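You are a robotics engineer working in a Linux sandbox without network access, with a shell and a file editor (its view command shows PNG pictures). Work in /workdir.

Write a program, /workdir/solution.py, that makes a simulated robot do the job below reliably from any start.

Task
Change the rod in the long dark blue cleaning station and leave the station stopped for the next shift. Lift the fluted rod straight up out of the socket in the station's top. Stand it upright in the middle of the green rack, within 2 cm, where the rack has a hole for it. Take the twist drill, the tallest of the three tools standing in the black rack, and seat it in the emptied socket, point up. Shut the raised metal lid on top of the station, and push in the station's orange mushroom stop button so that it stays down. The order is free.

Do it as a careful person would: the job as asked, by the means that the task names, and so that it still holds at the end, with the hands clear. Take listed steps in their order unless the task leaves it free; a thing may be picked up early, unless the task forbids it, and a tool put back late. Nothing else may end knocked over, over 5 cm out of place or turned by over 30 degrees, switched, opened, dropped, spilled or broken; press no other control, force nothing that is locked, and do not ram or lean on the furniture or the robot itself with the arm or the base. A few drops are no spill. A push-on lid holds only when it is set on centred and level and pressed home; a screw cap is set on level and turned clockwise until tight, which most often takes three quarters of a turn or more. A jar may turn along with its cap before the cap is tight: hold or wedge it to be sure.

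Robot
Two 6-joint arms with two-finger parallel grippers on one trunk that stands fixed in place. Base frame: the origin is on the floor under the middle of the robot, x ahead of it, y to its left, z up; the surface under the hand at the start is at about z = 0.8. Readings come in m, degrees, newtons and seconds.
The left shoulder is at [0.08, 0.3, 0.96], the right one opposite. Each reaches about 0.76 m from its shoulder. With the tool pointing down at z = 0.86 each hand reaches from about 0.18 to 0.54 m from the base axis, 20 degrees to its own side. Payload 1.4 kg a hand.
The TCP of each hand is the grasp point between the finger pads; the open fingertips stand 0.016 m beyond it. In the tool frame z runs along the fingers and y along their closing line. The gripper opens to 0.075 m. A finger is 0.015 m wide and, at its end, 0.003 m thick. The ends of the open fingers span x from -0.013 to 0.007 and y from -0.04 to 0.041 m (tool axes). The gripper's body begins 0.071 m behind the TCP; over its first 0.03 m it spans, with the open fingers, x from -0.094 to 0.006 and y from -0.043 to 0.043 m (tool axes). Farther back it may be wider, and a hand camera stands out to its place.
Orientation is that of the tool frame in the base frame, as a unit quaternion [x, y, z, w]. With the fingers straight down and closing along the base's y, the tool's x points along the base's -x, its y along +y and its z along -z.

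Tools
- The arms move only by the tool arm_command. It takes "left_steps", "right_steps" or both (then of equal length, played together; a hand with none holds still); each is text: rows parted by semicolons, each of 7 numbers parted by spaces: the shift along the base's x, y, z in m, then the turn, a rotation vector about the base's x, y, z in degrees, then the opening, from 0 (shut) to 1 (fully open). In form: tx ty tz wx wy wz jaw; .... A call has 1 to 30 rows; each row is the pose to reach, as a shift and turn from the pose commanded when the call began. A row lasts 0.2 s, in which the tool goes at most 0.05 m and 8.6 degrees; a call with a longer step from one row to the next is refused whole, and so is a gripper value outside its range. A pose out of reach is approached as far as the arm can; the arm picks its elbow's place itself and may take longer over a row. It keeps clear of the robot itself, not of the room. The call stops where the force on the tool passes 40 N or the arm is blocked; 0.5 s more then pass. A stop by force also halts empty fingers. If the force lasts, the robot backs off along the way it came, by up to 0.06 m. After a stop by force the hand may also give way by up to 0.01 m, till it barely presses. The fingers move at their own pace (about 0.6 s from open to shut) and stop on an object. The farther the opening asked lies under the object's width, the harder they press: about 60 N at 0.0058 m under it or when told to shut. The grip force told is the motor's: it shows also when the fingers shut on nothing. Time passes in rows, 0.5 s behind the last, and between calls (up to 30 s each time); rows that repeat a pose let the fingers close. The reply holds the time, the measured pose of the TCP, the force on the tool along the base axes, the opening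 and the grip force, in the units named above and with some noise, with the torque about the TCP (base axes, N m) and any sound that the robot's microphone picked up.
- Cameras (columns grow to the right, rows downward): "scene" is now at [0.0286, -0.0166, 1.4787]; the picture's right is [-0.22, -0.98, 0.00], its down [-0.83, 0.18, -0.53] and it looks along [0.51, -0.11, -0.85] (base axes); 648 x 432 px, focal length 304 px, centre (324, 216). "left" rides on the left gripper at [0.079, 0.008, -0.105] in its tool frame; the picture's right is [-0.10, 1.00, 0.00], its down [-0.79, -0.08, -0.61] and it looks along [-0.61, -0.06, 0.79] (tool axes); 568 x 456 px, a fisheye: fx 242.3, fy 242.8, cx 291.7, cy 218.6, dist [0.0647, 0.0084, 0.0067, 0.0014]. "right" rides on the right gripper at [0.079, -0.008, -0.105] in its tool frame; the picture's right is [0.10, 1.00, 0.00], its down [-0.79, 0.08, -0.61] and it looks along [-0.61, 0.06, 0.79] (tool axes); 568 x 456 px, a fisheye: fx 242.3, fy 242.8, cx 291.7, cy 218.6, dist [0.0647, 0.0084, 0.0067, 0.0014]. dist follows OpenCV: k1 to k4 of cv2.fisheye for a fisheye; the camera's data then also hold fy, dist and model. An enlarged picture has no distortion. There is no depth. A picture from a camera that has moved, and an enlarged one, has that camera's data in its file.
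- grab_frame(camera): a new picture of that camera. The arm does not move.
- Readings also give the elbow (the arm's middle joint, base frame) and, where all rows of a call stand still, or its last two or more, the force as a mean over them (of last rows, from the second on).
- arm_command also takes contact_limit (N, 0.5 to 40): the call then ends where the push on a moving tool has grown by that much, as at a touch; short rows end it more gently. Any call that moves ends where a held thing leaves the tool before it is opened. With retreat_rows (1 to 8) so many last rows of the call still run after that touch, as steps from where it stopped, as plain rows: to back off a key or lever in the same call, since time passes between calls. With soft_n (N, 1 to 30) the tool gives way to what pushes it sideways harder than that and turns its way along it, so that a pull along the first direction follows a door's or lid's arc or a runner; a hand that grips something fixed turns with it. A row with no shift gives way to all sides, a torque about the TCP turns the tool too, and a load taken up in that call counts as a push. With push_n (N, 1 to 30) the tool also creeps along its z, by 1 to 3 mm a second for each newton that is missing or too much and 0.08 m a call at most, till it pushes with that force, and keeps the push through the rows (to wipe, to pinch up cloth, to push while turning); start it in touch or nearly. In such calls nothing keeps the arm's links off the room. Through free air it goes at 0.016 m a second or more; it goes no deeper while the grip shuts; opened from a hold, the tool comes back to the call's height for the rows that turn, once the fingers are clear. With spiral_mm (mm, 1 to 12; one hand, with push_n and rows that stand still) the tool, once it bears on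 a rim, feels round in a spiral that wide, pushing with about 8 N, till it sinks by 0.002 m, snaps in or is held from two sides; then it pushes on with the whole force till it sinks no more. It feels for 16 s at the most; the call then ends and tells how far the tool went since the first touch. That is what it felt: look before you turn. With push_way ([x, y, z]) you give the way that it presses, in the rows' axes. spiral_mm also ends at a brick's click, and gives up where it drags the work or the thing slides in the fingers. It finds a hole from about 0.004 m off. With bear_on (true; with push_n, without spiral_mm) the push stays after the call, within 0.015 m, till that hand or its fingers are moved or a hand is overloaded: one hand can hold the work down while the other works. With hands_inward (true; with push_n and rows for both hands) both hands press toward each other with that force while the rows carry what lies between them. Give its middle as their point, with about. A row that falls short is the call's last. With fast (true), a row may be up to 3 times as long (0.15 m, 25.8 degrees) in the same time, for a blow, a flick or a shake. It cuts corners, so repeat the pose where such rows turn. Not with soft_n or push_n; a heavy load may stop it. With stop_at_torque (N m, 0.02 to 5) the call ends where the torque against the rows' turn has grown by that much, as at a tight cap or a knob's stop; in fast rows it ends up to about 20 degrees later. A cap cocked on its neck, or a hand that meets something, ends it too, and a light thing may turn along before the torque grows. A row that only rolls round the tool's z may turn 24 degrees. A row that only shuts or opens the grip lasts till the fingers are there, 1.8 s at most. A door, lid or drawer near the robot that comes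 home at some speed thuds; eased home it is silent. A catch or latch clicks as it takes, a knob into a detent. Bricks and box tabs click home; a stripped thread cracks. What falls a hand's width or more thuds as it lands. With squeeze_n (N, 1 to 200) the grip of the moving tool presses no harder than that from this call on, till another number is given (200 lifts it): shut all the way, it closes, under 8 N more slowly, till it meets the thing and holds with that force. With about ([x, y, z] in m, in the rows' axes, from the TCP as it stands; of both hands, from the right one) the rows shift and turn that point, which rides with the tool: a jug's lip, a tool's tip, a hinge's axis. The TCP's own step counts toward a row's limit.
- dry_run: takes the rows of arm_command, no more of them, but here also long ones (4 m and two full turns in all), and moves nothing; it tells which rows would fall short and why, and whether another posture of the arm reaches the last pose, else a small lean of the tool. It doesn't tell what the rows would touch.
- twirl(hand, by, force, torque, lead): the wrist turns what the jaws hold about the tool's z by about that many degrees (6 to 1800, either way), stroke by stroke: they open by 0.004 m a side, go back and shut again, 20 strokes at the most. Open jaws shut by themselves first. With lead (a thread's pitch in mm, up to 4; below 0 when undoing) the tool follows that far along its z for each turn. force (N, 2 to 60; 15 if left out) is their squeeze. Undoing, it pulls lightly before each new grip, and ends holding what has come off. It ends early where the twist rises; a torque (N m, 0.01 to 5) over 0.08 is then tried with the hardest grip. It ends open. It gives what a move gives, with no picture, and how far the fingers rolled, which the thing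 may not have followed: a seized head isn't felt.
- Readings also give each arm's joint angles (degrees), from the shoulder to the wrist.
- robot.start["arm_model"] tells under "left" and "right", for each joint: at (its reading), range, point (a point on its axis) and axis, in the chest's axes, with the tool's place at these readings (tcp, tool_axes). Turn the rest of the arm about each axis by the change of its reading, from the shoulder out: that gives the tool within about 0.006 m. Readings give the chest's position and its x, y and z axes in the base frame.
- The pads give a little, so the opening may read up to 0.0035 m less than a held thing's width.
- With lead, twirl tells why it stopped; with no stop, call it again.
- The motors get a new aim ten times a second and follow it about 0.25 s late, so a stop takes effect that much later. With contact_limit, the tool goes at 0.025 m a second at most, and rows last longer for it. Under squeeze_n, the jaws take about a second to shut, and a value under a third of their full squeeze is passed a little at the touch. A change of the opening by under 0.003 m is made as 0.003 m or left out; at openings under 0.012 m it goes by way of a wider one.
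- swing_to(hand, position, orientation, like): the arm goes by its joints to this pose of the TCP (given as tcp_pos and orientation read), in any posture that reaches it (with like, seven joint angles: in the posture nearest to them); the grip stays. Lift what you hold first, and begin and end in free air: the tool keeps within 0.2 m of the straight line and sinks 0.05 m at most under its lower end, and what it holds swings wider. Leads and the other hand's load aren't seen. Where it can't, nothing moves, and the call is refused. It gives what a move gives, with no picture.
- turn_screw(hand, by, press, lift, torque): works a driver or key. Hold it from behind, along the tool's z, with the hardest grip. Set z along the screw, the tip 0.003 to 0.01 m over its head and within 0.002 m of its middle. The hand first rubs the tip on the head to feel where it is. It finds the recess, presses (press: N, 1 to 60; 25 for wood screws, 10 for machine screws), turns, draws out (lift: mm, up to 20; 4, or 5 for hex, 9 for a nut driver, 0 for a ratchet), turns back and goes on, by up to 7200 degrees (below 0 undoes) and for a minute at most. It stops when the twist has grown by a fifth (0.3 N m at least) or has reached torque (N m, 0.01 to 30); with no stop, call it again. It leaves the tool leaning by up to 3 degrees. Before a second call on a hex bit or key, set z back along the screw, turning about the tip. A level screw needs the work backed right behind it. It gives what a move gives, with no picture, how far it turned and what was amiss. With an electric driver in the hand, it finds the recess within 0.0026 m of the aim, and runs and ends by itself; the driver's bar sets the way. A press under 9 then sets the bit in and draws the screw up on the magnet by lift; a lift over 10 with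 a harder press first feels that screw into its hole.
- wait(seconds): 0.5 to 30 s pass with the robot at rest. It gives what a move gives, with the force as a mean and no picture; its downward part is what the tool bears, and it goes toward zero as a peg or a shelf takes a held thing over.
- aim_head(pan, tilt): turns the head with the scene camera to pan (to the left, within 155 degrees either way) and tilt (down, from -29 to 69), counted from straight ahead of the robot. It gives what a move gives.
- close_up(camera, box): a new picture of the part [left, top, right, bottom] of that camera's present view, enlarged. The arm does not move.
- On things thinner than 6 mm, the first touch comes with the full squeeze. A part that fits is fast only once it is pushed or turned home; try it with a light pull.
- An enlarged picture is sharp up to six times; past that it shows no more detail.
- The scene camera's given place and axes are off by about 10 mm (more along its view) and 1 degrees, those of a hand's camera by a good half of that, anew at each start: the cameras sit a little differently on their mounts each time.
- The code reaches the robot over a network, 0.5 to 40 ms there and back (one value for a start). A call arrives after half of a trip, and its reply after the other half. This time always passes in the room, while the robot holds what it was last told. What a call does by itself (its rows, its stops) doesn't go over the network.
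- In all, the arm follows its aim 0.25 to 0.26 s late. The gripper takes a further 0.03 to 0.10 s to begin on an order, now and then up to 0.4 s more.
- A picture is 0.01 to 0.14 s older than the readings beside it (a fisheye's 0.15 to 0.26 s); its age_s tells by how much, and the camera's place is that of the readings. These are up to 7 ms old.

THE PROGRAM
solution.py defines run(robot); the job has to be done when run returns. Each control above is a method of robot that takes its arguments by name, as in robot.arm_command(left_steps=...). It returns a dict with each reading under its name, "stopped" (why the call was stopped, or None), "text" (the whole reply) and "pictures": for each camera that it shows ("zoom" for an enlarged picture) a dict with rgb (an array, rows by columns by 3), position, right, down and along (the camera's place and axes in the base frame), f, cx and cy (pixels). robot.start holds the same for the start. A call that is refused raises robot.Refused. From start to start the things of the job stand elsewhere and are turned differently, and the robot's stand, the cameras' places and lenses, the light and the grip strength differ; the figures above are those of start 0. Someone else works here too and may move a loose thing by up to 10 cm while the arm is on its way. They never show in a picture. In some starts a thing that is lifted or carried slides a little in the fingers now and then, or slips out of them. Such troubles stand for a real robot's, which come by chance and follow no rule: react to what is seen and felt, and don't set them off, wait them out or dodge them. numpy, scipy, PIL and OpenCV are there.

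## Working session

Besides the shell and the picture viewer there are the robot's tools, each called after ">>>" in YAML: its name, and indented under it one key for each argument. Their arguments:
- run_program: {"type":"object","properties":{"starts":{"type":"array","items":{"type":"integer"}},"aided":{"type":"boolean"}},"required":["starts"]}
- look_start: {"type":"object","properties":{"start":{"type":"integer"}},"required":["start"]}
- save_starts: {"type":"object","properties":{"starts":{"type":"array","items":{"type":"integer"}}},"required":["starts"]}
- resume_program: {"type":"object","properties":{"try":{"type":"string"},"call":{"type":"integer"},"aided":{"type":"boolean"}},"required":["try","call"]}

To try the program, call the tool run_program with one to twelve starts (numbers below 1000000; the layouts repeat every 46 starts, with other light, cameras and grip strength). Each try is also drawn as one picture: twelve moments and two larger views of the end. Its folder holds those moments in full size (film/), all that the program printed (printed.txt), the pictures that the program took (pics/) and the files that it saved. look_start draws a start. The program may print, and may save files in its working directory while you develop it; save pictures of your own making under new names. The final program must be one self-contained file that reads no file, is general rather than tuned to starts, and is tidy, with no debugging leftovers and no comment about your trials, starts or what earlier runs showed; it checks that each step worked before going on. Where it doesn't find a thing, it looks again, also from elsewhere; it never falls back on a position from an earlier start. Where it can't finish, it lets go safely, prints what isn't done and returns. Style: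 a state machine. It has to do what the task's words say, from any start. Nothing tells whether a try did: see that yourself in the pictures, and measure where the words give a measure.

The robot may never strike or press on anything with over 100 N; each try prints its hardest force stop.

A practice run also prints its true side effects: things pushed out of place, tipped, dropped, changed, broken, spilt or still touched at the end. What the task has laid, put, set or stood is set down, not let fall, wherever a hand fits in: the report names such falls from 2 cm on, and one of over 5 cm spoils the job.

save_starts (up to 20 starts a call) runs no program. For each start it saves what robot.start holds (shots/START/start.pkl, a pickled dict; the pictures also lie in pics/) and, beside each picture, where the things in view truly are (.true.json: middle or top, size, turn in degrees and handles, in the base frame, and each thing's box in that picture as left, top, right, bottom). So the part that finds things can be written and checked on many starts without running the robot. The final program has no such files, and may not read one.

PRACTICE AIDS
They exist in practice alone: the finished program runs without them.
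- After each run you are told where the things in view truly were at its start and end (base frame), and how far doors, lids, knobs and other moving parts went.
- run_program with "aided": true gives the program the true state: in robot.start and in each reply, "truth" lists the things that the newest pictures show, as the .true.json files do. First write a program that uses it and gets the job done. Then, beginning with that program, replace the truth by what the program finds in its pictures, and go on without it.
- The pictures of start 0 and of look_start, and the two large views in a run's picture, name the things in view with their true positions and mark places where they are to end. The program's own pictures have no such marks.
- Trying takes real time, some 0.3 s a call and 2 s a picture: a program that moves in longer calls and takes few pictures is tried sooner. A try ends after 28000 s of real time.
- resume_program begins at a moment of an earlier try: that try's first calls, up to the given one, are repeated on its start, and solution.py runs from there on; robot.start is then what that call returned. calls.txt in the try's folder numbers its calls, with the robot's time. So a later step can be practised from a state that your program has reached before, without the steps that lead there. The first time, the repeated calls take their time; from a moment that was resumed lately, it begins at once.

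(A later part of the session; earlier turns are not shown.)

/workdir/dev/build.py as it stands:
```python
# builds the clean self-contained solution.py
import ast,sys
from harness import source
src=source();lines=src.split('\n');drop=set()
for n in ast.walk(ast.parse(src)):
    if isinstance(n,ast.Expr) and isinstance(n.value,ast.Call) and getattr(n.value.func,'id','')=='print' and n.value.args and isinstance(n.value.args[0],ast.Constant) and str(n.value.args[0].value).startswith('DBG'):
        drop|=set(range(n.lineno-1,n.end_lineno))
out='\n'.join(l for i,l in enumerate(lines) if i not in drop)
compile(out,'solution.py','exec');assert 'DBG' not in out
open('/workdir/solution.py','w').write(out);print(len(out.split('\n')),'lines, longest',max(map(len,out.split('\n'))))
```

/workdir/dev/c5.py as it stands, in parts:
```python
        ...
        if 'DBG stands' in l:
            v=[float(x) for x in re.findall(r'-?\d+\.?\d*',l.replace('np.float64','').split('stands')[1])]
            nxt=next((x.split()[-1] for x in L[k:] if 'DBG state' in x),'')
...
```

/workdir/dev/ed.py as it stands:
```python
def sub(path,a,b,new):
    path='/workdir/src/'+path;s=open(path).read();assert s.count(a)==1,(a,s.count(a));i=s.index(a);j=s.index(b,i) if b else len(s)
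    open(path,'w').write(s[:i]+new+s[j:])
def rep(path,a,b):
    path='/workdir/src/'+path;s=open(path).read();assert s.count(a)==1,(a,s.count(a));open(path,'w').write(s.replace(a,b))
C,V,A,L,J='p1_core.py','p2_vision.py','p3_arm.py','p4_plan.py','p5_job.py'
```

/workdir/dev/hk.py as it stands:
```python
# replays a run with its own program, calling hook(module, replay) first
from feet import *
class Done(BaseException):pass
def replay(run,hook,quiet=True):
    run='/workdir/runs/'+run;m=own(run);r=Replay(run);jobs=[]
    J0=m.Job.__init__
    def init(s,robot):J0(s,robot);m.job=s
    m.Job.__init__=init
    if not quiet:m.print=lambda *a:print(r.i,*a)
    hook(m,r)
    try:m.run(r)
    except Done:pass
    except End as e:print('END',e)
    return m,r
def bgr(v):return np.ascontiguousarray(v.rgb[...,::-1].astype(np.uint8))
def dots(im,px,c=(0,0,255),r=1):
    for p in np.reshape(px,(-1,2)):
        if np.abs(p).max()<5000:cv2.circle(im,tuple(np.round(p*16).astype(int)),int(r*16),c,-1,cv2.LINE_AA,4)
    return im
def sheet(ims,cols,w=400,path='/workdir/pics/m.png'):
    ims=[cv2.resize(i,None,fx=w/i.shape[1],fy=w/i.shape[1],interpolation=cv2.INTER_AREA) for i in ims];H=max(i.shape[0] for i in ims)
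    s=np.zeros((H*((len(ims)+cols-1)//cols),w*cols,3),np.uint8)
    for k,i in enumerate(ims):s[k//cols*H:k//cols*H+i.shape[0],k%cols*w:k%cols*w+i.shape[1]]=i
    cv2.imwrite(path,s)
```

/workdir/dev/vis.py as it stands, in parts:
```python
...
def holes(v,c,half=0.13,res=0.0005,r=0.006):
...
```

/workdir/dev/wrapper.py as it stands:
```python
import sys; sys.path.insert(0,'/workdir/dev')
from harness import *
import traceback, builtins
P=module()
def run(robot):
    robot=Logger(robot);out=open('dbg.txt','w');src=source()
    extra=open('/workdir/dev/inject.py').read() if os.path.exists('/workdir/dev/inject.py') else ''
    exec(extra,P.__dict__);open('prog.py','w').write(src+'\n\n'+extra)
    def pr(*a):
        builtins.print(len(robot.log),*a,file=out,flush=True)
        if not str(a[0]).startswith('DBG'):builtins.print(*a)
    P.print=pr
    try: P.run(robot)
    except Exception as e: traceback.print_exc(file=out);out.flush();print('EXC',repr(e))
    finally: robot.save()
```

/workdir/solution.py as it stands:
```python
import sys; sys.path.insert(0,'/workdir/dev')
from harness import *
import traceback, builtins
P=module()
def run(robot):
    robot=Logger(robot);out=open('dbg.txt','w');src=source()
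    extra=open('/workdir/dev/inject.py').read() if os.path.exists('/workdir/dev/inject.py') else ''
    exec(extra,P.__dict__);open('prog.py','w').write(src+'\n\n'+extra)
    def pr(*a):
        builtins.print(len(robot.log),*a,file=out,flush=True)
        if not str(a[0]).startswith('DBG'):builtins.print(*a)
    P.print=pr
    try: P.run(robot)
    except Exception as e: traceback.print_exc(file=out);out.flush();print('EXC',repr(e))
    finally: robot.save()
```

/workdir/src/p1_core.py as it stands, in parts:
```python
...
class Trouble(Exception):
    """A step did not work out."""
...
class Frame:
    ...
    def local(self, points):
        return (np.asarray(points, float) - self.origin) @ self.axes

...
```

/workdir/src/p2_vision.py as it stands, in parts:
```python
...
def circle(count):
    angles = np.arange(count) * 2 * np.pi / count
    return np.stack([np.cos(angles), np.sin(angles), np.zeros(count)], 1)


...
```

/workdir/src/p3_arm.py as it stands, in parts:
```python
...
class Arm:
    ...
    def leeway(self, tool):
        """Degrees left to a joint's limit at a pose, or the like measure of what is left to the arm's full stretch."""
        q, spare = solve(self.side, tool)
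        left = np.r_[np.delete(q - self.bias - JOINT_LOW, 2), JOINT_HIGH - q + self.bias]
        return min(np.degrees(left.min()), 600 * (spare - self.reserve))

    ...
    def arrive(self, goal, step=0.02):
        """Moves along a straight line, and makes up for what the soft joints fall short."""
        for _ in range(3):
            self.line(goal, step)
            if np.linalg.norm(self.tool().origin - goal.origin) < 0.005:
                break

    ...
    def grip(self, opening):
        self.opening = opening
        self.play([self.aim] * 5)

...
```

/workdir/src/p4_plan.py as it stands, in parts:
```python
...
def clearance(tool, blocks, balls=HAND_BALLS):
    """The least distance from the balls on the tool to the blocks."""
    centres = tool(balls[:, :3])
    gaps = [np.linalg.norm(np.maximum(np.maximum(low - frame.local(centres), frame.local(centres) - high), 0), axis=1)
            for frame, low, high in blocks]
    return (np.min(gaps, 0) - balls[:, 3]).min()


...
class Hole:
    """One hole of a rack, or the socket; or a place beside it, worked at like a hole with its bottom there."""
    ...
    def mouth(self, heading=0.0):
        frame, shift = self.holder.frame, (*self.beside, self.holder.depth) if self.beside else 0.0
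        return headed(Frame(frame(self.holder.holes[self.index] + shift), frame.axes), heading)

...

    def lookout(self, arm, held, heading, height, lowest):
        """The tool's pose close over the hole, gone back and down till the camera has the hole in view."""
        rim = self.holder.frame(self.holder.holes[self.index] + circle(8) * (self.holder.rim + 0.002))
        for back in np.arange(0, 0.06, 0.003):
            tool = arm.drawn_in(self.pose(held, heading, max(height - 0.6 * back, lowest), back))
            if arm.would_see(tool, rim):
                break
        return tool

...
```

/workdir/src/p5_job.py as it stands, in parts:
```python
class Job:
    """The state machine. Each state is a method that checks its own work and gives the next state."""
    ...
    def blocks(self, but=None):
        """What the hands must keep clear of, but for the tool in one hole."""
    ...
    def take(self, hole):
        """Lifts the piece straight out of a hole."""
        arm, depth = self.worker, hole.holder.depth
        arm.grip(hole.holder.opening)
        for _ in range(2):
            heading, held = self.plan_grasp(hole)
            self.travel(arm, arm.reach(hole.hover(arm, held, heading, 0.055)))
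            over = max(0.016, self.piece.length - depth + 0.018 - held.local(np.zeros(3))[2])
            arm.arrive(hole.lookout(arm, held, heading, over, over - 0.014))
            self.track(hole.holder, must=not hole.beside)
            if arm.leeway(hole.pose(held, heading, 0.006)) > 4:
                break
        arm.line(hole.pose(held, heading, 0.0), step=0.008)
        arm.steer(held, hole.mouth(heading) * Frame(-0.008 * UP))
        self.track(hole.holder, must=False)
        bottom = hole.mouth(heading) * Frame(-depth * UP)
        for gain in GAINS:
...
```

```bash
cd /workdir/dev; python3 - <<'EOF'
from ed import *
rep(L,'''    def lookout(self, arm, held, heading, height, lowest):
        """The tool's pose close over the hole, gone back and down till the camera has the hole in view."""
        rim = self.holder.frame(self.holder.holes[self.index] + circle(8) * (self.holder.rim + 0.002))
''','''    def lookout(self, arm, held, heading, height, lowest, margin=0.002):
        """The tool's pose close over the hole, gone back and down till the camera has the hole and a margin in view."""
        rim = self.holder.frame(self.holder.holes[self.index] + circle(8) * (self.holder.rim + margin))
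''')
rep(J,'''        arm, depth = self.worker, hole.holder.depth
        arm.grip(hole.holder.opening)
''','''        arm, depth, margin = self.worker, hole.holder.depth, 0.002 + 0.006 * (self.failures['take_piece'] % 3)
        arm.grip(hole.holder.opening)
''')
rep(J,"arm.arrive(hole.lookout(arm, held, heading, over, over - 0.014))","arm.arrive(hole.lookout(arm, held, heading, over, over - 0.014, margin))")
EOF
cat > d9.py <<'EOF'
from hk import *
def hook(m,r):
    L=m.Hole.lookout
    def lk(s,arm,held,heading,height,lowest):
        out=L(s,arm,held,heading,height,lowest)
        if sys._getframe(1).f_code.co_name=='take':
            res=[]
            for mg in (0,0.006,0.012):
                rim=s.holder.rim;s.holder.rim=rim+mg;t=L(s,arm,held,heading,height,lowest);s.holder.rim=rim
                loc=s.mouth(heading).local((t*held).origin);res.append((np.round(1000*loc[[0,2]]).tolist(),round(1000*m.clearance(t,m.job.blocks(s))),round(arm.leeway(t))))
            print(r.i,s.holder.name,res)
        return out
    m.Hole.lookout=lk
for run in sys.argv[1:]:print(run);replay(run,hook)
EOF
timeout 550 python3 d9.py 046_start251 046_start259 046_start257 046_start253
```

```text
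046_start251
84 socket [([-7.0, 39.0], 71, 4), ([-7.0, 39.0], 71, 4), ([-7.0, 39.0], 71, 4)]
89 socket [([-0.0, 27.0], 55, 5), ([-3.0, 25.0], 56, 7), ([-6.0, 23.0], 56, 9)]
101 socket [([-5.0, 39.0], 69, 4), ([-5.0, 39.0], 69, 4), ([-5.0, 39.0], 69, 4)]
106 socket [([0.0, 27.0], 55, 5), ([-3.0, 25.0], 56, 7), ([-6.0, 23.0], 56, 9)]
119 socket [([-6.0, 39.0], 70, 4), ([-6.0, 39.0], 70, 4), ([-6.0, 39.0], 70, 4)]
123 socket [([-0.0, 27.0], 55, 6), ([-3.0, 25.0], 56, 8), ([-6.0, 23.0], 56, 10)]
209 black rack [([-0.0, 20.0], 29, 15), ([-0.0, 20.0], 29, 15), ([-0.0, 20.0], 29, 15)]
046_start259
84 socket [([-9.0, 22.0], 58, 6), ([-12.0, 20.0], 59, 8), ([-15.0, 18.0], 60, 10)]
88 socket [([-9.0, 22.0], 58, 7), ([-12.0, 20.0], 59, 9), ([-15.0, 18.0], 60, 11)]
168 black rack [([0.0, 16.0], 36, 12), ([0.0, 16.0], 36, 12), ([0.0, 16.0], 36, 12)]
046_start257
84 socket [([-5.0, 27.0], 53, 4), ([-5.0, 27.0], 53, 4), ([-5.0, 27.0], 53, 4)]
171 black rack [([0.0, 16.0], 30, 40), ([0.0, 16.0], 30, 40), ([0.0, 16.0], 30, 40)]
046_start253
86 socket [([-0.0, 40.0], 71, 9), ([-0.0, 40.0], 71, 9), ([-0.0, 40.0], 71, 9)]
169 black rack [([0.0, 21.0], 22, 19), ([0.0, 21.0], 22, 19), ([0.0, 21.0], 22, 19)]
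```

```bash
cd /workdir/dev; python3 build.py >/dev/null; sed -n 60,400p ../solution.py; cp wrapper.py ../solution.py
```

```text
    matrix[i, j] = -matrix[j, i]
    return matrix


def align(a, b):
    """The shortest rotation that takes direction a to direction b."""
    axis = np.cross(a, b)
    size = np.linalg.norm(axis)
    return turn(axis * np.arctan2(size, a @ b) / max(size, 1e-12))


def facing(heading, pitch):
    """Tool axes for fingers that point along a heading, pitched below level (degrees)."""
    return spin(2, np.radians(heading)) @ spin(1, np.radians(90 + pitch))


def level(heading):
    return np.array([np.cos(np.radians(heading)), np.sin(np.radians(heading)), 0.0])


class Frame:
    """The place and axes of a thing."""

    def __init__(self, origin, axes=None):
        self.origin = np.array(origin, float)
        self.axes = np.eye(3) if axes is None else axes

    def __call__(self, local):
        return self.origin + np.asarray(local, float) @ self.axes.T

    def __mul__(self, other):
        return Frame(self(other.origin), self.axes @ other.axes)

    def local(self, points):
        return (np.asarray(points, float) - self.origin) @ self.axes

    def inverse(self):
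        return Frame(self.local(np.zeros(3)), self.axes.T)

    def moved(self, change):
        """This frame shifted and turned along its own axes."""
        return self * Frame(change[:3], turn(change[3:]))

    def shifted(self, shift):
        return Frame(self.origin + shift, self.axes)

    @property
    def up(self):
        return self.axes[:, 2]


def bearing(side, point):
    """The heading from a shoulder to a point."""
    return np.degrees(np.arctan2(point[1] - SHOULDER[1] * side, point[0] - SHOULDER[0]))


def chain(side, q):
    """The tool's frame, and each joint's place and axis at these joint angles."""
    base = spin(2, q[0])
    first = SHOULDER * [1, side, 1]
    shoulder = first + base[:, 0] * SHOULDER_OUT
    elbow = shoulder + (base @ spin(1, q[1]))[:, 2] * UPPER_ARM
    wrist = elbow + base @ spin(1, q[1] + q[2]) @ FOREARM
    link = base @ spin(1, q[1] + q[2] + q[3])
    hand = wrist + link[:, 2] * WRIST
    axes = link @ spin(0, q[4]) @ spin(2, q[5])
    places = np.array([first, shoulder, elbow, wrist, hand, hand])
    hinges = np.array([UP, base[:, 1], base[:, 1], base[:, 1], link[:, 0], axes[:, 2]])
    return Frame(hand + axes @ HAND, axes), places, hinges


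def jacobian(side, q, point):
    _, places, hinges = chain(side, q)
    return np.vstack([np.cross(hinges, point - places).T, hinges.T])


def solve(side, tool):
    """The joint angles that come nearest to a tool pose, and how much farther the arm could stretch."""
    hand = tool(-HAND) - SHOULDER * [1, side, 1]
    swivel = np.arctan2(hand[1], hand[0])
    local = spin(2, -swivel) @ tool.axes
    pitch = (np.arctan2(local[0, 2], local[2, 2]) + np.pi / 2) % (2 * np.pi) - np.pi / 2
    out = np.hypot(hand[0], hand[1]) - SHOULDER_OUT - WRIST * np.sin(pitch)
    rise = hand[2] - WRIST * np.cos(pitch)
    fore, crank = np.linalg.norm(FOREARM), np.arctan2(FOREARM[0], FOREARM[2])
    longest = np.linalg.norm(UPPER_ARM * UP + spin(1, JOINT_LOW[2]) @ FOREARM)
    span = min(np.hypot(out, rise), longest)
    bend = np.arccos(max((span ** 2 - UPPER_ARM ** 2 - fore ** 2) / (2 * UPPER_ARM * fore), -1))
    lean = np.arctan2(out, rise) - np.arctan2(fore * np.sin(bend), UPPER_ARM + fore * np.cos(bend))
    q = [swivel, lean, bend - crank, pitch - lean - bend + crank,
         -np.arcsin(local[1, 2]), np.arctan2(local[1, 0], local[1, 1])]
    return np.array(q), longest - np.hypot(out, rise)


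class View:
    """A picture with the place and the lens of the camera that took it."""

    def __init__(self, picture):
        self.rgb = picture['rgb'].astype(np.float32)
        axes = np.array([picture['right'], picture['down'], picture['along']]).T
        self.camera = Frame(picture['position'], Rotation.from_matrix(axes).as_matrix())
        self.focal = np.array([picture['f'], picture.get('fy', picture['f'])])
        self.centre = np.array([picture['cx'], picture['cy']]) - 0.5
        self.bulge = np.array(picture['dist']) if picture.get('model') == 'fisheye' else None
        self.size = np.array(self.rgb.shape[1::-1])

    def bent(self, angle):
        return angle * np.polyval(np.r_[self.bulge[::-1], 1.0], angle ** 2)

    def project(self, points):
        local = self.camera.local(points)
        if self.bulge is None:
            return local[..., :2] / np.maximum(local[..., 2:], 1e-6) * self.focal + self.centre
        off = np.linalg.norm(local[..., :2], axis=-1, keepdims=True) + 1e-12
        angle = np.minimum(np.arctan2(off, local[..., 2:]), 1.5)
        return local[..., :2] * self.bent(angle) / off * self.focal + self.centre

    def rays(self, pixels):
        flat = (np.asarray(pixels, float) - self.centre) / self.focal
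        off = np.linalg.norm(flat, axis=-1, keepdims=True) + 1e-12
        if self.bulge is None:
            angle = np.arctan(off)
        else:
            table = np.linspace(0, 1.5, 600)
            angle = np.interp(off, self.bent(table), table)
        return np.concatenate([flat / off * np.sin(angle), np.cos(angle)], -1) @ self.camera.axes.T

    def meet(self, pixels, frame):
        """Where the rays of these pixels meet a frame's x-y plane, in that frame."""
        rays, eye = self.rays(pixels) @ frame.axes, frame.local(self.camera.origin)
        return eye - rays * eye[2] / rays[..., 2:]

    def carried(self, motion):
        """The same picture, with the camera's place moved."""
        other = copy.copy(self)
        other.camera = motion * self.camera
        return other

    def without(self, points, radius):
        """The same picture, smeared so far round these points that what stands there does not show."""
        mask, width = np.zeros(self.rgb.shape[:2], np.float32), 1.0
        for point in points:
            pixel, size = self.project(point), radius * self.focal[0] / np.linalg.norm(point - self.camera.origin)
            if self.shows(pixel, -size):
                cv2.circle(mask, tuple(map(int, pixel)), int(size), 1, -1)
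                width = max(width, size)
        other, mask = copy.copy(self), cv2.GaussianBlur(mask, (0, 0), width / 6)[..., None]
        other.rgb = self.rgb + mask * (cv2.GaussianBlur(self.rgb, (0, 0), width) - self.rgb)
        return other

    def box(self, points, least):
        """A square of the picture round these points, at least so many pixels wide."""
        pixels = self.project(points).reshape(-1, 2)
        low, high = np.clip(pixels.min(0), 0, self.size), np.clip(pixels.max(0), 0, self.size)
        half = np.minimum(max(least, (high - low).max()), self.size) / 2
        middle = np.clip((low + high) / 2, half, self.size - half)
        return [int(v) for v in np.r_[middle - half, middle + half]]

    def shows(self, pixels, border=2):
        inside = ((pixels > border) & (pixels < self.size - 1 - border)).all(-1)
        if self.bulge is not None:
            inside &= np.linalg.norm((pixels - self.centre) / self.focal, axis=-1) < 1.15
        return inside

    def sample(self, pixels):
        pixels = pixels.astype(np.float32)
        return cv2.remap(self.rgb, pixels[..., 0], pixels[..., 1], cv2.INTER_LINEAR,
                         borderMode=cv2.BORDER_REPLICATE)


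# The racks: spacing of the holes, their bore and chamfer, and the height of the top.
PITCH, BORE, CHAMFER, RACK_TOP = 0.038, 0.0055, 0.0008, TABLE + 0.034

# The station: height of its top, the ring round the socket, the stop button with its disc, and the
# socket's place as seen from that button along the station's own axes.
STATION_TOP = TABLE + 0.0745
RING_RADIUS, RING_WALL = 0.01255, 0.0004
DISC_RADIUS, CAP_RADIUS, CAP_HEIGHT, CAP_TRAVEL = 0.036, 0.0213, 0.03, 0.006
BUTTON_TO_SOCKET = np.array([0.046, 0.398, 0.0])

ROD_RADIUS, ROD_CHAMFER = 0.005, 0.0005
GRAZING = 0.09
FINGERTIPS = np.array([[0.004, -0.039, 0.016], [0.004, 0.039, 0.016]])

# Colour blends that tell a thing from its surroundings.
BRIGHT = np.array([0.33, 0.34, 0.33])
GREY_ON_BLUE = np.array([1.0, 0.0, -0.75])
YELLOW = np.array([0.3, 0.7, -1.0])
ORANGE = np.array([1.0, -1.0, 0.0])

# How far a frame may be off along and about its own axes.
LOOSE = np.array([0.03, 0.03, 0.03, 0.1, 0.1, 0.3])
FROM_HEAD = np.array([0.1, 0.1, 0.01, 0.01, 0.01, 0.3])
TIGHT = np.array([0.002, 0.004, 0.002, 0.02, 0.004, 0.02])


def circle(count):
    angles = np.arange(count) * 2 * np.pi / count
    return np.stack([np.cos(angles), np.sin(angles), np.zeros(count)], 1)


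def overhead(view, frame, half, cell):
    """The picture laid onto a frame's x-y plane: colours, what the picture covers, and local places."""
    along = [np.arange(-h, h + cell / 2, cell) for h in np.broadcast_to(half, 2)]
    local = np.stack(np.meshgrid(*along, [0.0], indexing='ij'), -1)[:, :, 0]
    pixels = view.project(frame(local))
    return view.sample(pixels), view.shows(pixels), local


def mean_under(image, mask):
    return cv2.filter2D(image.astype(np.float32), -1, (mask / mask.sum()).astype(np.float32))


def peaks(score, apart, least):
    """Indices of the local maxima of a score, the best first."""
    found = np.argwhere((score == ndimage.maximum_filter(score, apart)) & (score > least))
    return found[np.argsort(-score[tuple(found.T)])]


def settle(frame, misses, spread, scale, guess=None):
    """The frame near this one that makes misses(frame) small; spread is how far it may be off."""
    hop = frame.inverse() * (guess or frame)
    fit = least_squares(lambda x: np.r_[misses(frame.moved(x * spread)), x * scale],
                        np.r_[hop.origin, rotvec(hop.axes)] / spread, loss='soft_l1', f_scale=scale, max_nfev=40)
    return frame.moved(fit.x * spread)


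def outward(view, frame, points, tangents):
    """Pixels of the points of an anticlockwise outline, and its outward normals there."""
    pixels = view.project(frame(points))
    along = unit(view.project(frame(points + 1e-4 * tangents)) - pixels)
    return pixels, along[..., ::-1] * [-1, 1]


def edge_offsets(view, pixels, normals, reach, contrast):
    """How far along each normal the strongest edge lies, in pixels, and its strength; zero for none."""
    offsets = np.arange(-reach - 3, reach + 3.1, 0.5)
    across = pixels[:, None] + normals[:, None] * offsets[:, None]
    strip = np.mean([view.sample(across + k * normals[:, None, ::-1] * [-1, 1]) for k in (-1, 0, 1)], 0)
    strength = contrast(2 * ndimage.gaussian_filter1d(strip, 2.0, axis=1, order=1)[:, 6:-6])
    top = strength.argmax(1)
    inner = np.clip(top, 1, strength.shape[1] - 2)
    before, peak, after = (strength[np.arange(len(top)), inner + k] for k in (-1, 0, 1))
    shift = 0.5 * (after - before) / np.maximum(2 * peak - before - after, 1e-6)
    return offsets[inner + 6] + np.clip(shift, -1, 1) * 0.5, peak * (top == inner)


def fit_outline(view, frame, outline, contrast, reach, spread):
    """Fits a thing to its outline in a picture. Gives its frame, and which points of the outline were seen.

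    outline(eye) gives points and tangents in the thing's frame; contrast rates a colour change outward.
    The search goes by reach across, up and along the line of sight.
    """
    points, tangents = outline(frame.local(view.camera.origin))
    pixels, normals = outward(view, frame, points, tangents)
    way = frame(points.mean(0)) - view.camera.origin
    sight, across = unit(way), unit(np.cross(frame.up, way))
    pixel = np.linalg.norm(way) / view.focal[0]
    blur = max(1.2, max(reach[:2]) / pixel / 20)
    steps = np.array([1, 1, 1.5 * view.focal[0] / np.ptp(pixels, axis=0).max()]) * pixel * blur
    counts = (np.array(reach) / steps).astype(int)
    shifts = np.stack(np.meshgrid(*[np.arange(-n, n + 1) for n in counts]), -1).reshape(-1, 3) * steps
    shifts = shifts @ [across, np.cross(sight, across), sight]
    smooth = copy.copy(view)
    smooth.rgb = cv2.GaussianBlur(view.rgb, (0, 0), blur)
    scores = []
    for some in np.array_split(shifts, len(shifts) // 2000 + 1):
        trial = view.project(frame(points) + some[:, None])
        change = smooth.sample(trial + normals * blur) - smooth.sample(trial - normals * blur)
        scores.append(np.sqrt(np.maximum(contrast(change), 0) * view.shows(trial)).mean(1))
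    fitted = frame.shifted(shifts[np.argmax(np.concatenate(scores))])
    for window in (2 * blur + 2, 3, 2.5):
        points, tangents = outline(fitted.local(view.camera.origin))
        pixels, normals = outward(view, fitted, points, tangents)
        offset, strength = edge_offsets(view, pixels, normals, window, contrast)
        seen = view.shows(pixels) & (strength > max(1.0, 0.15 * np.percentile(strength, 80)))
        found = pixels + normals * offset[:, None]

        def misses(trial):
            return np.sum((view.project(trial(points)) - found) * normals, 1) * seen

        fitted = settle(frame, misses, spread, 0.4, fitted)
    return fitted, seen & (np.abs(misses(fitted)) < 0.8)


def brighter(change):
    return change @ BRIGHT


def fit_disc(view, near, radius, contrast, reach, spread):
    """Fits a thin disc, which cannot be seen to turn about its axis. Gives its frame and the share of its rim seen."""
    def outline(eye):
        spokes = circle(72)
        return spokes * radius - RING_WALL * np.outer(spokes @ eye > 0, UP), np.cross(UP, spokes)

    frame, seen = fit_outline(view, near, outline, contrast, reach, np.r_[spread[:5], 1e-4])
    return frame, seen.mean()


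def first_edges(pictures, plain):
    """Rows and columns of the edges, common to most pictures, that the rows meet after so many plain cells."""
    change = ndimage.gaussian_filter(pictures, (0, 4, 2.5, 0), order=(0, 0, 1, 0))
    strength = np.median(np.linalg.norm(change, axis=-1), 0)
    earlier = np.roll(ndimage.maximum_filter1d(strength, plain), plain // 2 + 8, axis=1)
    return np.nonzero((strength == ndimage.maximum_filter1d(strength, 9))
                      & (strength > 1.2) & (earlier < np.maximum(1.2, strength / 4)))


class Silhouette:
    """The outline of a mirroring rod that stands near a frame's z axis, on the plane there that faces the camera."""

    def __init__(self, views, frame, low, high):
        self.eye = frame.local(views[0].camera.origin)
        self.aside = unit(np.cross(UP, self.eye))
        self.cell = max(0.5 * np.linalg.norm(self.eye) / views[0].focal[0], 0.00005)
        count = int(0.012 / self.cell)
        self.across, self.along = np.arange(-count, count + 1) * self.cell, np.arange(low, high, self.cell)
        plane = self.along[:, None, None] * UP + self.across[:, None] * self.aside
        self.pictures = np.array([view.sample(view.project(frame(plane))) for view in views])
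        edges = [first_edges(self.pictures[:, :, ::way][:, :, :count * 9 // 10], count // 14) for way in (1, -1)]
        votes = [ndimage.gaussian_filter1d(np.bincount(columns, 0.3 + rows / len(self.along), count), 2)
                 for rows, columns in edges]
        left, right = np.meshgrid(self.across[:count], -self.across[:count], indexing='ij')
        likely = np.exp(-((left + right) / 0.01) ** 2 - ((right - left - 2 * ROD_RADIUS) / 0.002) ** 2)
        pair = np.unravel_index(np.argmax(np.outer(*votes) * likely), likely.shape)
        self.flanks = []
        for way, column, (rows, columns) in zip((1, -1), pair, edges):
            straight = np.abs(columns - column) <= 4
            self.flanks.append((self.along[rows[straight]], way * self.across[columns[straight]]))

    def shares(self, low, high):
        """How much of each flank is seen between two heights."""
        return np.array([np.sum((along > low) & (along < high)) for along, _ in self.flanks]) * self.cell / (high - low)

    def sides(self, low, high):
        return np.array([across[(along > low) & (along < high)].mean() for along, across in self.flanks])

    def stands(self):
        """Whether a rod runs through the whole picture, by its flanks or by being darker than what is beside it."""
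        ends, shade = self.along[[0, -1]], np.log(self.pictures[0] @ BRIGHT + 15)
        left, core, right = (np.median(shade[:, np.abs(self.across - at) < 0.003], 1) for at in (-0.011, 0, 0.011))
```

```bash
cd /workdir/dev; python3 - <<'EOF'
from ed import *
rep(L,'''    def lookout(self, arm, held, heading, height, lowest, margin=0.002):
        """The tool's pose close over the hole, gone back and down till the camera has the hole and a margin in view."""
        rim = self.holder.frame(self.holder.holes[self.index] + circle(8) * (self.holder.rim + margin))
        for back in np.arange(0, 0.06, 0.003):
''','''    def lookout(self, arm, held, heading, height, lowest, least_back=0.0):
        """The tool's pose close over the hole, gone back and down till the camera has the hole in view."""
        rim = self.holder.frame(self.holder.holes[self.index] + circle(8) * (self.holder.rim + 0.002))
        for back in np.arange(least_back, 0.06, 0.003):
''')
rep(J,'''        arm, depth, margin = self.worker, hole.holder.depth, 0.002 + 0.006 * (self.failures['take_piece'] % 3)
''','''        arm, depth = self.worker, hole.holder.depth
        back = 0.015 if hole.holder is self.socket and self.failures['take_piece'] % 2 else 0.0
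''')
rep(J,"over - 0.014, margin))","over - 0.014, back))")
EOF
cat > inject.py <<'EOF'
# practice only: makes the first take fail before it moves
_take=Job.take
def _t(j,hole):
    if j.piece is j.rod and not j.failures['take_piece']:raise Trouble('injected')
    return _take(j,hole)
Job.take=_t
EOF
python3 build.py && python3 lint.py; cp wrapper.py ../solution.py
```

```text
1934 lines, longest 120
never used run
never used __call__
never used __mul__
attrs never read []
methods never read []
[(1921, "print(f'{state.__name__}: {trouble}')"), (1933, "print(f'Not done: {left}.')")]
```

>>> run_program:
  starts: [251,259,260,261]
  aided: true

```text
start 251: the program ran to its end; ended at 330 s after 242 calls; force stops 0; side effects: none; picture: runs/047_start251/film.png
truly, at the start (base frame, m): fluted ball-nose rod middle [0.742, 0.261, 0.906], turned 0.0 degrees; finished rod rack middle [0.455, 0.275, 0.817], turned -93.0 degrees; carbide drill middle [0.351, 0.081, 0.852], turned 141.0 degrees; station rod socket top [0.742, 0.261, 0.856], turned 0.0 degrees; demagnetiser lid middle [0.764, 0.21, 0.946], turned to 105.0 degrees (shut 0.0, open 105.0); station emergency stop middle [0.696, -0.137, 0.899], slid to 0.0 (shut 0.0, open 0.006); short end mill middle [0.415, 0.239, 0.844], turned -93.0 degrees; green rod tray middle [0.436, 0.42, 0.808], turned 0.0 degrees; short end mill middle [0.313, 0.119, 0.844], turned 47.0 degrees; carbide rod blank middle [0.535, -0.158, 0.809], turned -90.0 degrees; incoming rod rack middle [0.351, 0.1, 0.817], turned 0.0 degrees; short end mill middle [0.389, 0.081, 0.844], turned -125.0 degrees; grey rod tray middle [0.535, -0.12, 0.808], turned 0.0 degrees; thick end mill middle [0.436, 0.548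, 0.81], turned -90.0 degrees; red rod tray middle [0.436, 0.56, 0.808], turned 0.0 degrees; packing tube middle [0.5, -0.665, 0.85], turned 0.0 degrees
truly, at the end (base frame, m): fluted ball-nose rod middle [0.455, 0.276, 0.858], turned -22.0 degrees; finished rod rack middle [0.455, 0.275, 0.817], turned -93.0 degrees; carbide drill middle [0.742, 0.261, 0.901], turned 96.0 degrees; station rod socket top [0.742, 0.261, 0.856], turned 0.0 degrees; demagnetiser lid middle [0.764, 0.127, 0.874], turned to -0.0 degrees (shut 0.0, open 105.0); station emergency stop middle [0.696, -0.137, 0.893], slid to 0.006 (shut 0.0, open 0.006)
truly, parts that move: demagnetiser lid turns from 0 (shut) to 105 (open) degrees: 105 at the start, -0 to 105 on the way, -0 at the end; station emergency stop slides from 0 (shut) to 6 (open) mm: 0 at the start, 0 to 6 on the way, 6 at the end; gauge lifting lever slides from 0 (shut) to 22 (open) mm: -0 at the start, -0 to -0 on the way, -0 at the end; station power selector turns from 0 (shut) to 60 (open) degrees: 60 at the start, 60 to 60 on the way, 60 at the end; blow button slides from 0 (shut) to 4 (open) mm: -0 at the start, -0 to -0 on the way, -0 at the end; stop button slides from 0 (shut) to 4 (open) mm: -0 at the start, -0 to -0 on the way, -0 at the end; demag button slides from 0 (shut) to 4 (open) mm: -0 at the start, -0 to -0 on the way, -0 at the end; reset button slides from 0 (shut) to 4 (open) mm: -0 at the start, -0 to -0 on the way, -0 at the end
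take_piece: injected

start 259: the program ran to its end; ended at 498 s after 340 calls; force stops 0; side effects: none; picture: runs/047_start259/film.png
truly, at the start (base frame, m): fluted ball-nose rod middle [0.792, 0.311, 0.906], turned 0.0 degrees; finished rod rack middle [0.285, 0.329, 0.817], turned 85.0 degrees; carbide drill middle [0.336, 0.131, 0.852], turned 141.0 degrees; station rod socket top [0.792, 0.311, 0.856], turned 0.0 degrees; demagnetiser lid middle [0.814, 0.26, 0.946], turned to 105.0 degrees (shut 0.0, open 105.0); station emergency stop middle [0.746, -0.087, 0.899], slid to 0.0 (shut 0.0, open 0.006); short end mill middle [0.326, 0.364, 0.844], turned 85.0 degrees; short end mill middle [0.298, 0.169, 0.844], turned 47.0 degrees; short end mill middle [0.374, 0.131, 0.844], turned -125.0 degrees; incoming rod rack middle [0.336, 0.15, 0.817], turned 0.0 degrees; green rod tray middle [0.421, 0.47, 0.808], turned 0.0 degrees; carbide rod blank middle [0.585, -0.108, 0.809], turned -90.0 degrees; grey rod tray middle [0.585, -0.07, 0.808], turned 0.0 degrees; thick end mill middle [0.421, 0.598, 0.81], turned -90.0 degrees; red rod tray middle [0.421, 0.61, 0.808], turned 0.0 degrees; tube cap middle [0.55, -0.615, 0.901], turned 0.0 degrees
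truly, at the end (base frame, m): fluted ball-nose rod middle [0.285, 0.329, 0.858], turned 63.0 degrees; finished rod rack middle [0.285, 0.33, 0.817], turned 85.0 degrees; carbide drill middle [0.792, 0.311, 0.901], turned 104.0 degrees; station rod socket top [0.792, 0.311, 0.856], turned 0.0 degrees; demagnetiser lid middle [0.814, 0.177, 0.874], turned to -0.0 degrees (shut 0.0, open 105.0); station emergency stop middle [0.746, -0.087, 0.893], slid to 0.006 (shut 0.0, open 0.006); short end mill middle [0.326, 0.364, 0.844], turned 85.0 degrees
truly, parts that move: demagnetiser lid turns from 0 (shut) to 105 (open) degrees: 105 at the start, -0 to 105 on the way, -0 at the end; station emergency stop slides from 0 (shut) to 6 (open) mm: 0 at the start, 0 to 6 on the way, 6 at the end; gauge lifting lever slides from 0 (shut) to 22 (open) mm: -0 at the start, -0 to -0 on the way, -0 at the end; station power selector turns from 0 (shut) to 60 (open) degrees: 60 at the start, 60 to 60 on the way, 60 at the end; blow button slides from 0 (shut) to 4 (open) mm: -0 at the start, -0 to -0 on the way, -0 at the end; stop button slides from 0 (shut) to 4 (open) mm: -0 at the start, -0 to -0 on the way, -0 at the end; demag button slides from 0 (shut) to 4 (open) mm: -0 at the start, -0 to -0 on the way, -0 at the end; reset button slides from 0 (shut) to 4 (open) mm: -0 at the start, -0 to -0 on the way, -0 at the end
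take_piece: injected
set_piece: the left arm cannot reach [0.278 0.346 0.943]
set_piece: the left arm cannot reach [0.28  0.333 0.953]
put_back: the socket was lost from view

start 260: the program ran to its end; ended at 336 s after 252 calls; force stops 0; side effects: none; picture: runs/047_start260/film.png
truly, at the start (base frame, m): fluted ball-nose rod middle [0.742, 0.261, 0.906], turned 0.0 degrees; finished rod rack middle [0.378, 0.275, 0.817], turned -14.0 degrees; carbide drill middle [0.32, 0.081, 0.852], turned 141.0 degrees; station rod socket top [0.742, 0.261, 0.856], turned 0.0 degrees; demagnetiser lid middle [0.764, 0.21, 0.946], turned to 105.0 degrees (shut 0.0, open 105.0); station emergency stop middle [0.696, -0.137, 0.899], slid to 0.0 (shut 0.0, open 0.006); short end mill middle [0.406, 0.229, 0.844], turned -14.0 degrees; green rod tray middle [0.405, 0.42, 0.808], turned 0.0 degrees; carbide rod blank middle [0.535, -0.158, 0.809], turned -90.0 degrees; short end mill middle [0.282, 0.119, 0.844], turned 47.0 degrees; incoming rod rack middle [0.32, 0.1, 0.817], turned 0.0 degrees; short end mill middle [0.358, 0.081, 0.844], turned -125.0 degrees; grey rod tray middle [0.535, -0.12, 0.808], turned 0.0 degrees; thick end mill middle [0.405, 0.548, 0.81], turned -90.0 degrees; red rod tray middle [0.405, 0.56, 0.808], turned 0.0 degrees; tube cap middle [0.5, -0.665, 0.901], turned 0.0 degrees
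truly, at the end (base frame, m): fluted ball-nose rod middle [0.377, 0.275, 0.858], turned -29.0 degrees; finished rod rack middle [0.378, 0.275, 0.817], turned -14.0 degrees; carbide drill middle [0.742, 0.261, 0.901], turned 102.0 degrees; station rod socket top [0.742, 0.261, 0.856], turned 0.0 degrees; demagnetiser lid middle [0.764, 0.127, 0.874], turned to -0.0 degrees (shut 0.0, open 105.0); station emergency stop middle [0.696, -0.137, 0.893], slid to 0.006 (shut 0.0, open 0.006)
truly, parts that move: demagnetiser lid turns from 0 (shut) to 105 (open) degrees: 105 at the start, -0 to 105 on the way, -0 at the end; station emergency stop slides from 0 (shut) to 6 (open) mm: 0 at the start, 0 to 6 on the way, 6 at the end; gauge lifting lever slides from 0 (shut) to 22 (open) mm: -0 at the start, -0 to -0 on the way, -0 at the end; stop button slides from 0 (shut) to 4 (open) mm: -0 at the start, -0 to -0 on the way, -0 at the end; station power selector turns from 0 (shut) to 60 (open) degrees: 60 at the start, 60 to 60 on the way, 60 at the end; blow button slides from 0 (shut) to 4 (open) mm: -0 at the start, -0 to -0 on the way, -0 at the end; demag button slides from 0 (shut) to 4 (open) mm: -0 at the start, -0 to -0 on the way, -0 at the end; reset button slides from 0 (shut) to 4 (open) mm: -0 at the start, -0 to -0 on the way, -0 at the end
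take_piece: injected

start 261: the program ran to its end; ended at 293 s after 207 calls; force stops 0; side effects: none; picture: runs/047_start261/film.png
truly, at the start (base frame, m): fluted ball-nose rod middle [0.742, 0.061, 0.906], turned 0.0 degrees; finished rod rack middle [0.35, 0.069, 0.817], turned -72.0 degrees; carbide drill middle [0.278, -0.119, 0.852], turned 141.0 degrees; station rod socket top [0.742, 0.061, 0.856], turned 0.0 degrees; demagnetiser lid middle [0.764, 0.01, 0.946], turned to 105.0 degrees (shut 0.0, open 105.0); station emergency stop middle [0.696, -0.337, 0.899], slid to 0.0 (shut 0.0, open 0.006); thick end mill middle [0.363, 0.348, 0.81], turned -90.0 degrees; red rod tray middle [0.363, 0.36, 0.808], turned 0.0 degrees; green rod tray middle [0.363, 0.22, 0.808], turned 0.0 degrees; grey rod tray middle [0.535, -0.32, 0.808], turned 0.0 degrees; carbide rod blank middle [0.535, -0.358, 0.809], turned -90.0 degrees; short end mill middle [0.316, -0.119, 0.844], turned -125.0 degrees; incoming rod rack middle [0.278, -0.1, 0.817], turned 0.0 degrees; short end mill middle [0.24, -0.081, 0.844], turned 47.0 degrees; short end mill middle [0.326, 0.021, 0.844], turned -72.0 degrees; blow button middle [0.761, -0.372, 0.882], slid to -0.0 (shut 0.0, open 0.004)
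truly, at the end (base frame, m): fluted ball-nose rod middle [0.35, 0.069, 0.858], turned -20.0 degrees; finished rod rack middle [0.35, 0.069, 0.817], turned -72.0 degrees; carbide drill middle [0.742, 0.061, 0.901], turned -167.0 degrees; station rod socket top [0.742, 0.061, 0.856], turned 0.0 degrees; demagnetiser lid middle [0.764, -0.073, 0.874], turned to -0.0 degrees (shut 0.0, open 105.0); station emergency stop middle [0.696, -0.337, 0.893], slid to 0.006 (shut 0.0, open 0.006)
truly, parts that move: demagnetiser lid turns from 0 (shut) to 105 (open) degrees: 105 at the start, -0 to 105 on the way, -0 at the end; station emergency stop slides from 0 (shut) to 6 (open) mm: 0 at the start, 0 to 6 on the way, 6 at the end; blow button slides from 0 (shut) to 4 (open) mm: -0 at the start, -0 to -0 on the way, -0 at the end; stop button slides from 0 (shut) to 4 (open) mm: -0 at the start, -0 to -0 on the way, -0 at the end; station power selector turns from 0 (shut) to 60 (open) degrees: 60 at the start, 60 to 60 on the way, 60 at the end; gauge lifting lever slides from 0 (shut) to 22 (open) mm: -0 at the start, -0 to -0 on the way, -0 at the end; demag button slides from 0 (shut) to 4 (open) mm: -0 at the start, -0 to -0 on the way, -0 at the end; reset button slides from 0 (shut) to 4 (open) mm: -0 at the start, -0 to -0 on the way, -0 at the end
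take_piece: injected
```

```bash
cd /workdir/dev; rm -f inject.py; awk '$1>=85 && $1<=270' ../runs/047_start259/dbg.txt | grep -E "state|lost|plan|pick|held|slid|put|reach|seek|down" | sed 's/DBG //; s/np.float64//g' | cut -c1-80 | tr '\n' ';'; echo; awk '$1>=80 && $1<=125' ../runs/046_start259/dbg.txt | grep -E "plan|pick|held|slid|put|reach" | sed 's/DBG //; s/np.float64//g' | cut -c1-80 | tr '\n' ';'
```

```text
88 state take_piece;89 plan [-5.6 -4.7 -1.3 -0.1  2.2  2.2  3.4  1.6  2.8  1.1  2.2  0.7] 0;98 pick [0.1 0.  2.4] [ 0.7 -0. ];99 held 0.0084 [71.2 -0.  22.6] [-0.95   0.001 -0.313];103 state set_piece;108 put 5.6 -58;115 slid [((1.14), [-13.8, 0.3, -7.8])];115 set_piece: the left arm cannot reach [0.278 0.346 0.943];116 state set_piece;136 put -9.2 50;143 slid [];143 set_piece: the left arm cannot reach [0.28  0.333 0.953];143 state put_back;152 put 11.1 0;158 slid [((2.17), [11.8, -0.5, -4.4])];162 slid [((2.18), [0.9, -0.1, -0.2])];163 put 3.0 0;169 slid [((2.73), [-0.1, 0.0, 0.3])];172 slid [((2.73), [0.4, -0.4, -0.7])];174 put_back: the socket was lost from view;176 state lay_piece;185 state seek_piece;198 state fetch_piece;214 state set_piece;219 put 9.5 55;225 slid [((0.92), [14.5, -0.4, -0.1]), ((0.55), [14.5, -1.6, -21.5])];228 slid [((2.45), [1.2, 0.7, 1.9])];229 put 10.6 65;235 slid [];238 slid [((2.42), [-3.1, -0.1, 1.7])];241 slid [((2.77), [-0.7, 0.0, 0.2])];241 seek [-0.7  3.7] 9.7 [ 2.2 -0.3];243 seek [-0.2 -1.3] 4.1 [ 0.9 -0.6];245 seek [-1.   0.3] 4.3 [ 0.7 -0.3];247 seek [ 0.4 -0.7] 4.2 [ 0.4 -0.4];249 down [ 1.  -0.8 -0.3];251 down [ 3.1 -0.9  0.1];255 slid [((2.84), [0.4, -0.1, 0.1])];255 seek [-0.1  0.4] 8.7 [-0.1 -0. ];257 down [ 0.2 -0.1 -2.9];259 down [ 1.   0.6 -7.9];270 state find_piece;
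82 plan [-6.7 -5.8 -2.3 -1.2  1.2  2.2  3.4  1.6  2.8  1.1  2.2  0.7] 0;87 plan [-5.9 -4.9 -1.5 -0.4  2.   2.2  3.4  1.6  2.8  1.1  2.2  0.7] 0;95 pick [-2.  -2.  -4.1] [1.1 0.1];96 pick [1.8 1.4 1.6] [ 0.4 -0.1];97 held 0.0081 [71.1 -0.9 20.1] [-0.952  0.003 -0.306];107 put 5.2 -58;114 slid [((2.49), [1.0, 0.8, 0.7])];117 slid [((1.95), [0.1, -0.1, -0.0])];120 slid [((2.94), [-0.3, 0.2, 0.0])];
```

```bash
cd /workdir; ls; ls old src dev; wc -l src/*.py; head -c 600 solution.py
```

```text
__pycache__
dev
kin.py
kin2.py
mont.py
old
pics
runs
shots
solution.py
src
start0
tab.py
tab2.py
dev:
__pycache__
an1.py
an10.py
an11.py
an12.py
an13.py
an14.py
an15.py
an16.py
an17.py
an18.py
an19.py
an2.py
an20.py
an21.py
an22.py
an23.py
an24.py
an3.py
an30.py
an31.py
an32.py
an33.py
an4.py
an40.py
an5.py
an6.py
an7.py
an8.py
an9.py
b1.py
b2.py
b3.py
b4.py
b5.py
b6.py
b7.py
bars.pkl
base.py
build.py
c1.py
c2.py
c3.py
c4.py
c5.py
c6.py
c7.py
c8.py
c9.py
d1.py
d2.py
d3.py
d4.py
d5.py
d6.py
d7.py
d8.py
d9.py
e1.py
e2.py
e3.py
ed.py
feas.py
feet.pkl
feet.py
fit1.py
foot2.py
foot3.py
foot4.py
foot_views.pkl
h1.py
h2.py
harness.py
held.pkl
held.py
hk.py
inject_drop.py
inject_stand.py
lint.py
moves.pkl
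pp.py
pv.py
rep.py
short.sh
show.sh
slides.py
slips.py
stands0.pkl
stands1.pkl
stops.py
t1.py
t2.py
t3.py
t4.py
t5.py
t6.py
t7.py
tips.pkl
tips.py
tips2.py
tools.pkl
tools.py
tools2.py
tools3.py
vis.py
walk.py
wrapper.py

old:
solution_clean_030.py
solution_clean_044.py
src_ctx10
src_ctx11
src_ctx2
src_ctx3
src_ctx4
src_ctx5
src_ctx6
src_ctx7
src_ctx8
src_ctx9

src:
p1_core.py
p2_vision.py
p3_arm.py
p4_plan.py
p5_job.py
  227 src/p1_core.py
  525 src/p2_vision.py
  262 src/p3_arm.py
  166 src/p4_plan.py
  777 src/p5_job.py
 1957 total
import sys; sys.path.insert(0,'/workdir/dev')
from harness import *
import traceback, builtins
P=module()
def run(robot):
    robot=Logger(robot);out=open('dbg.txt','w');src=source()
    extra=open('/workdir/dev/inject.py').read() if os.path.exists('/workdir/dev/inject.py') else ''
    exec(extra,P.__dict__);open('prog.py','w').write(src+'\n\n'+extra)
    def pr(*a):
        builtins.print(len(robot.log),*a,file=out,flush=True)
        if not str(a[0]).startswith('DBG'):builtins.print(*a)
    P.print=pr
    try: P.run(robot)
    except Exception as e: traceback.print_exc(file=out);out.flush();
```

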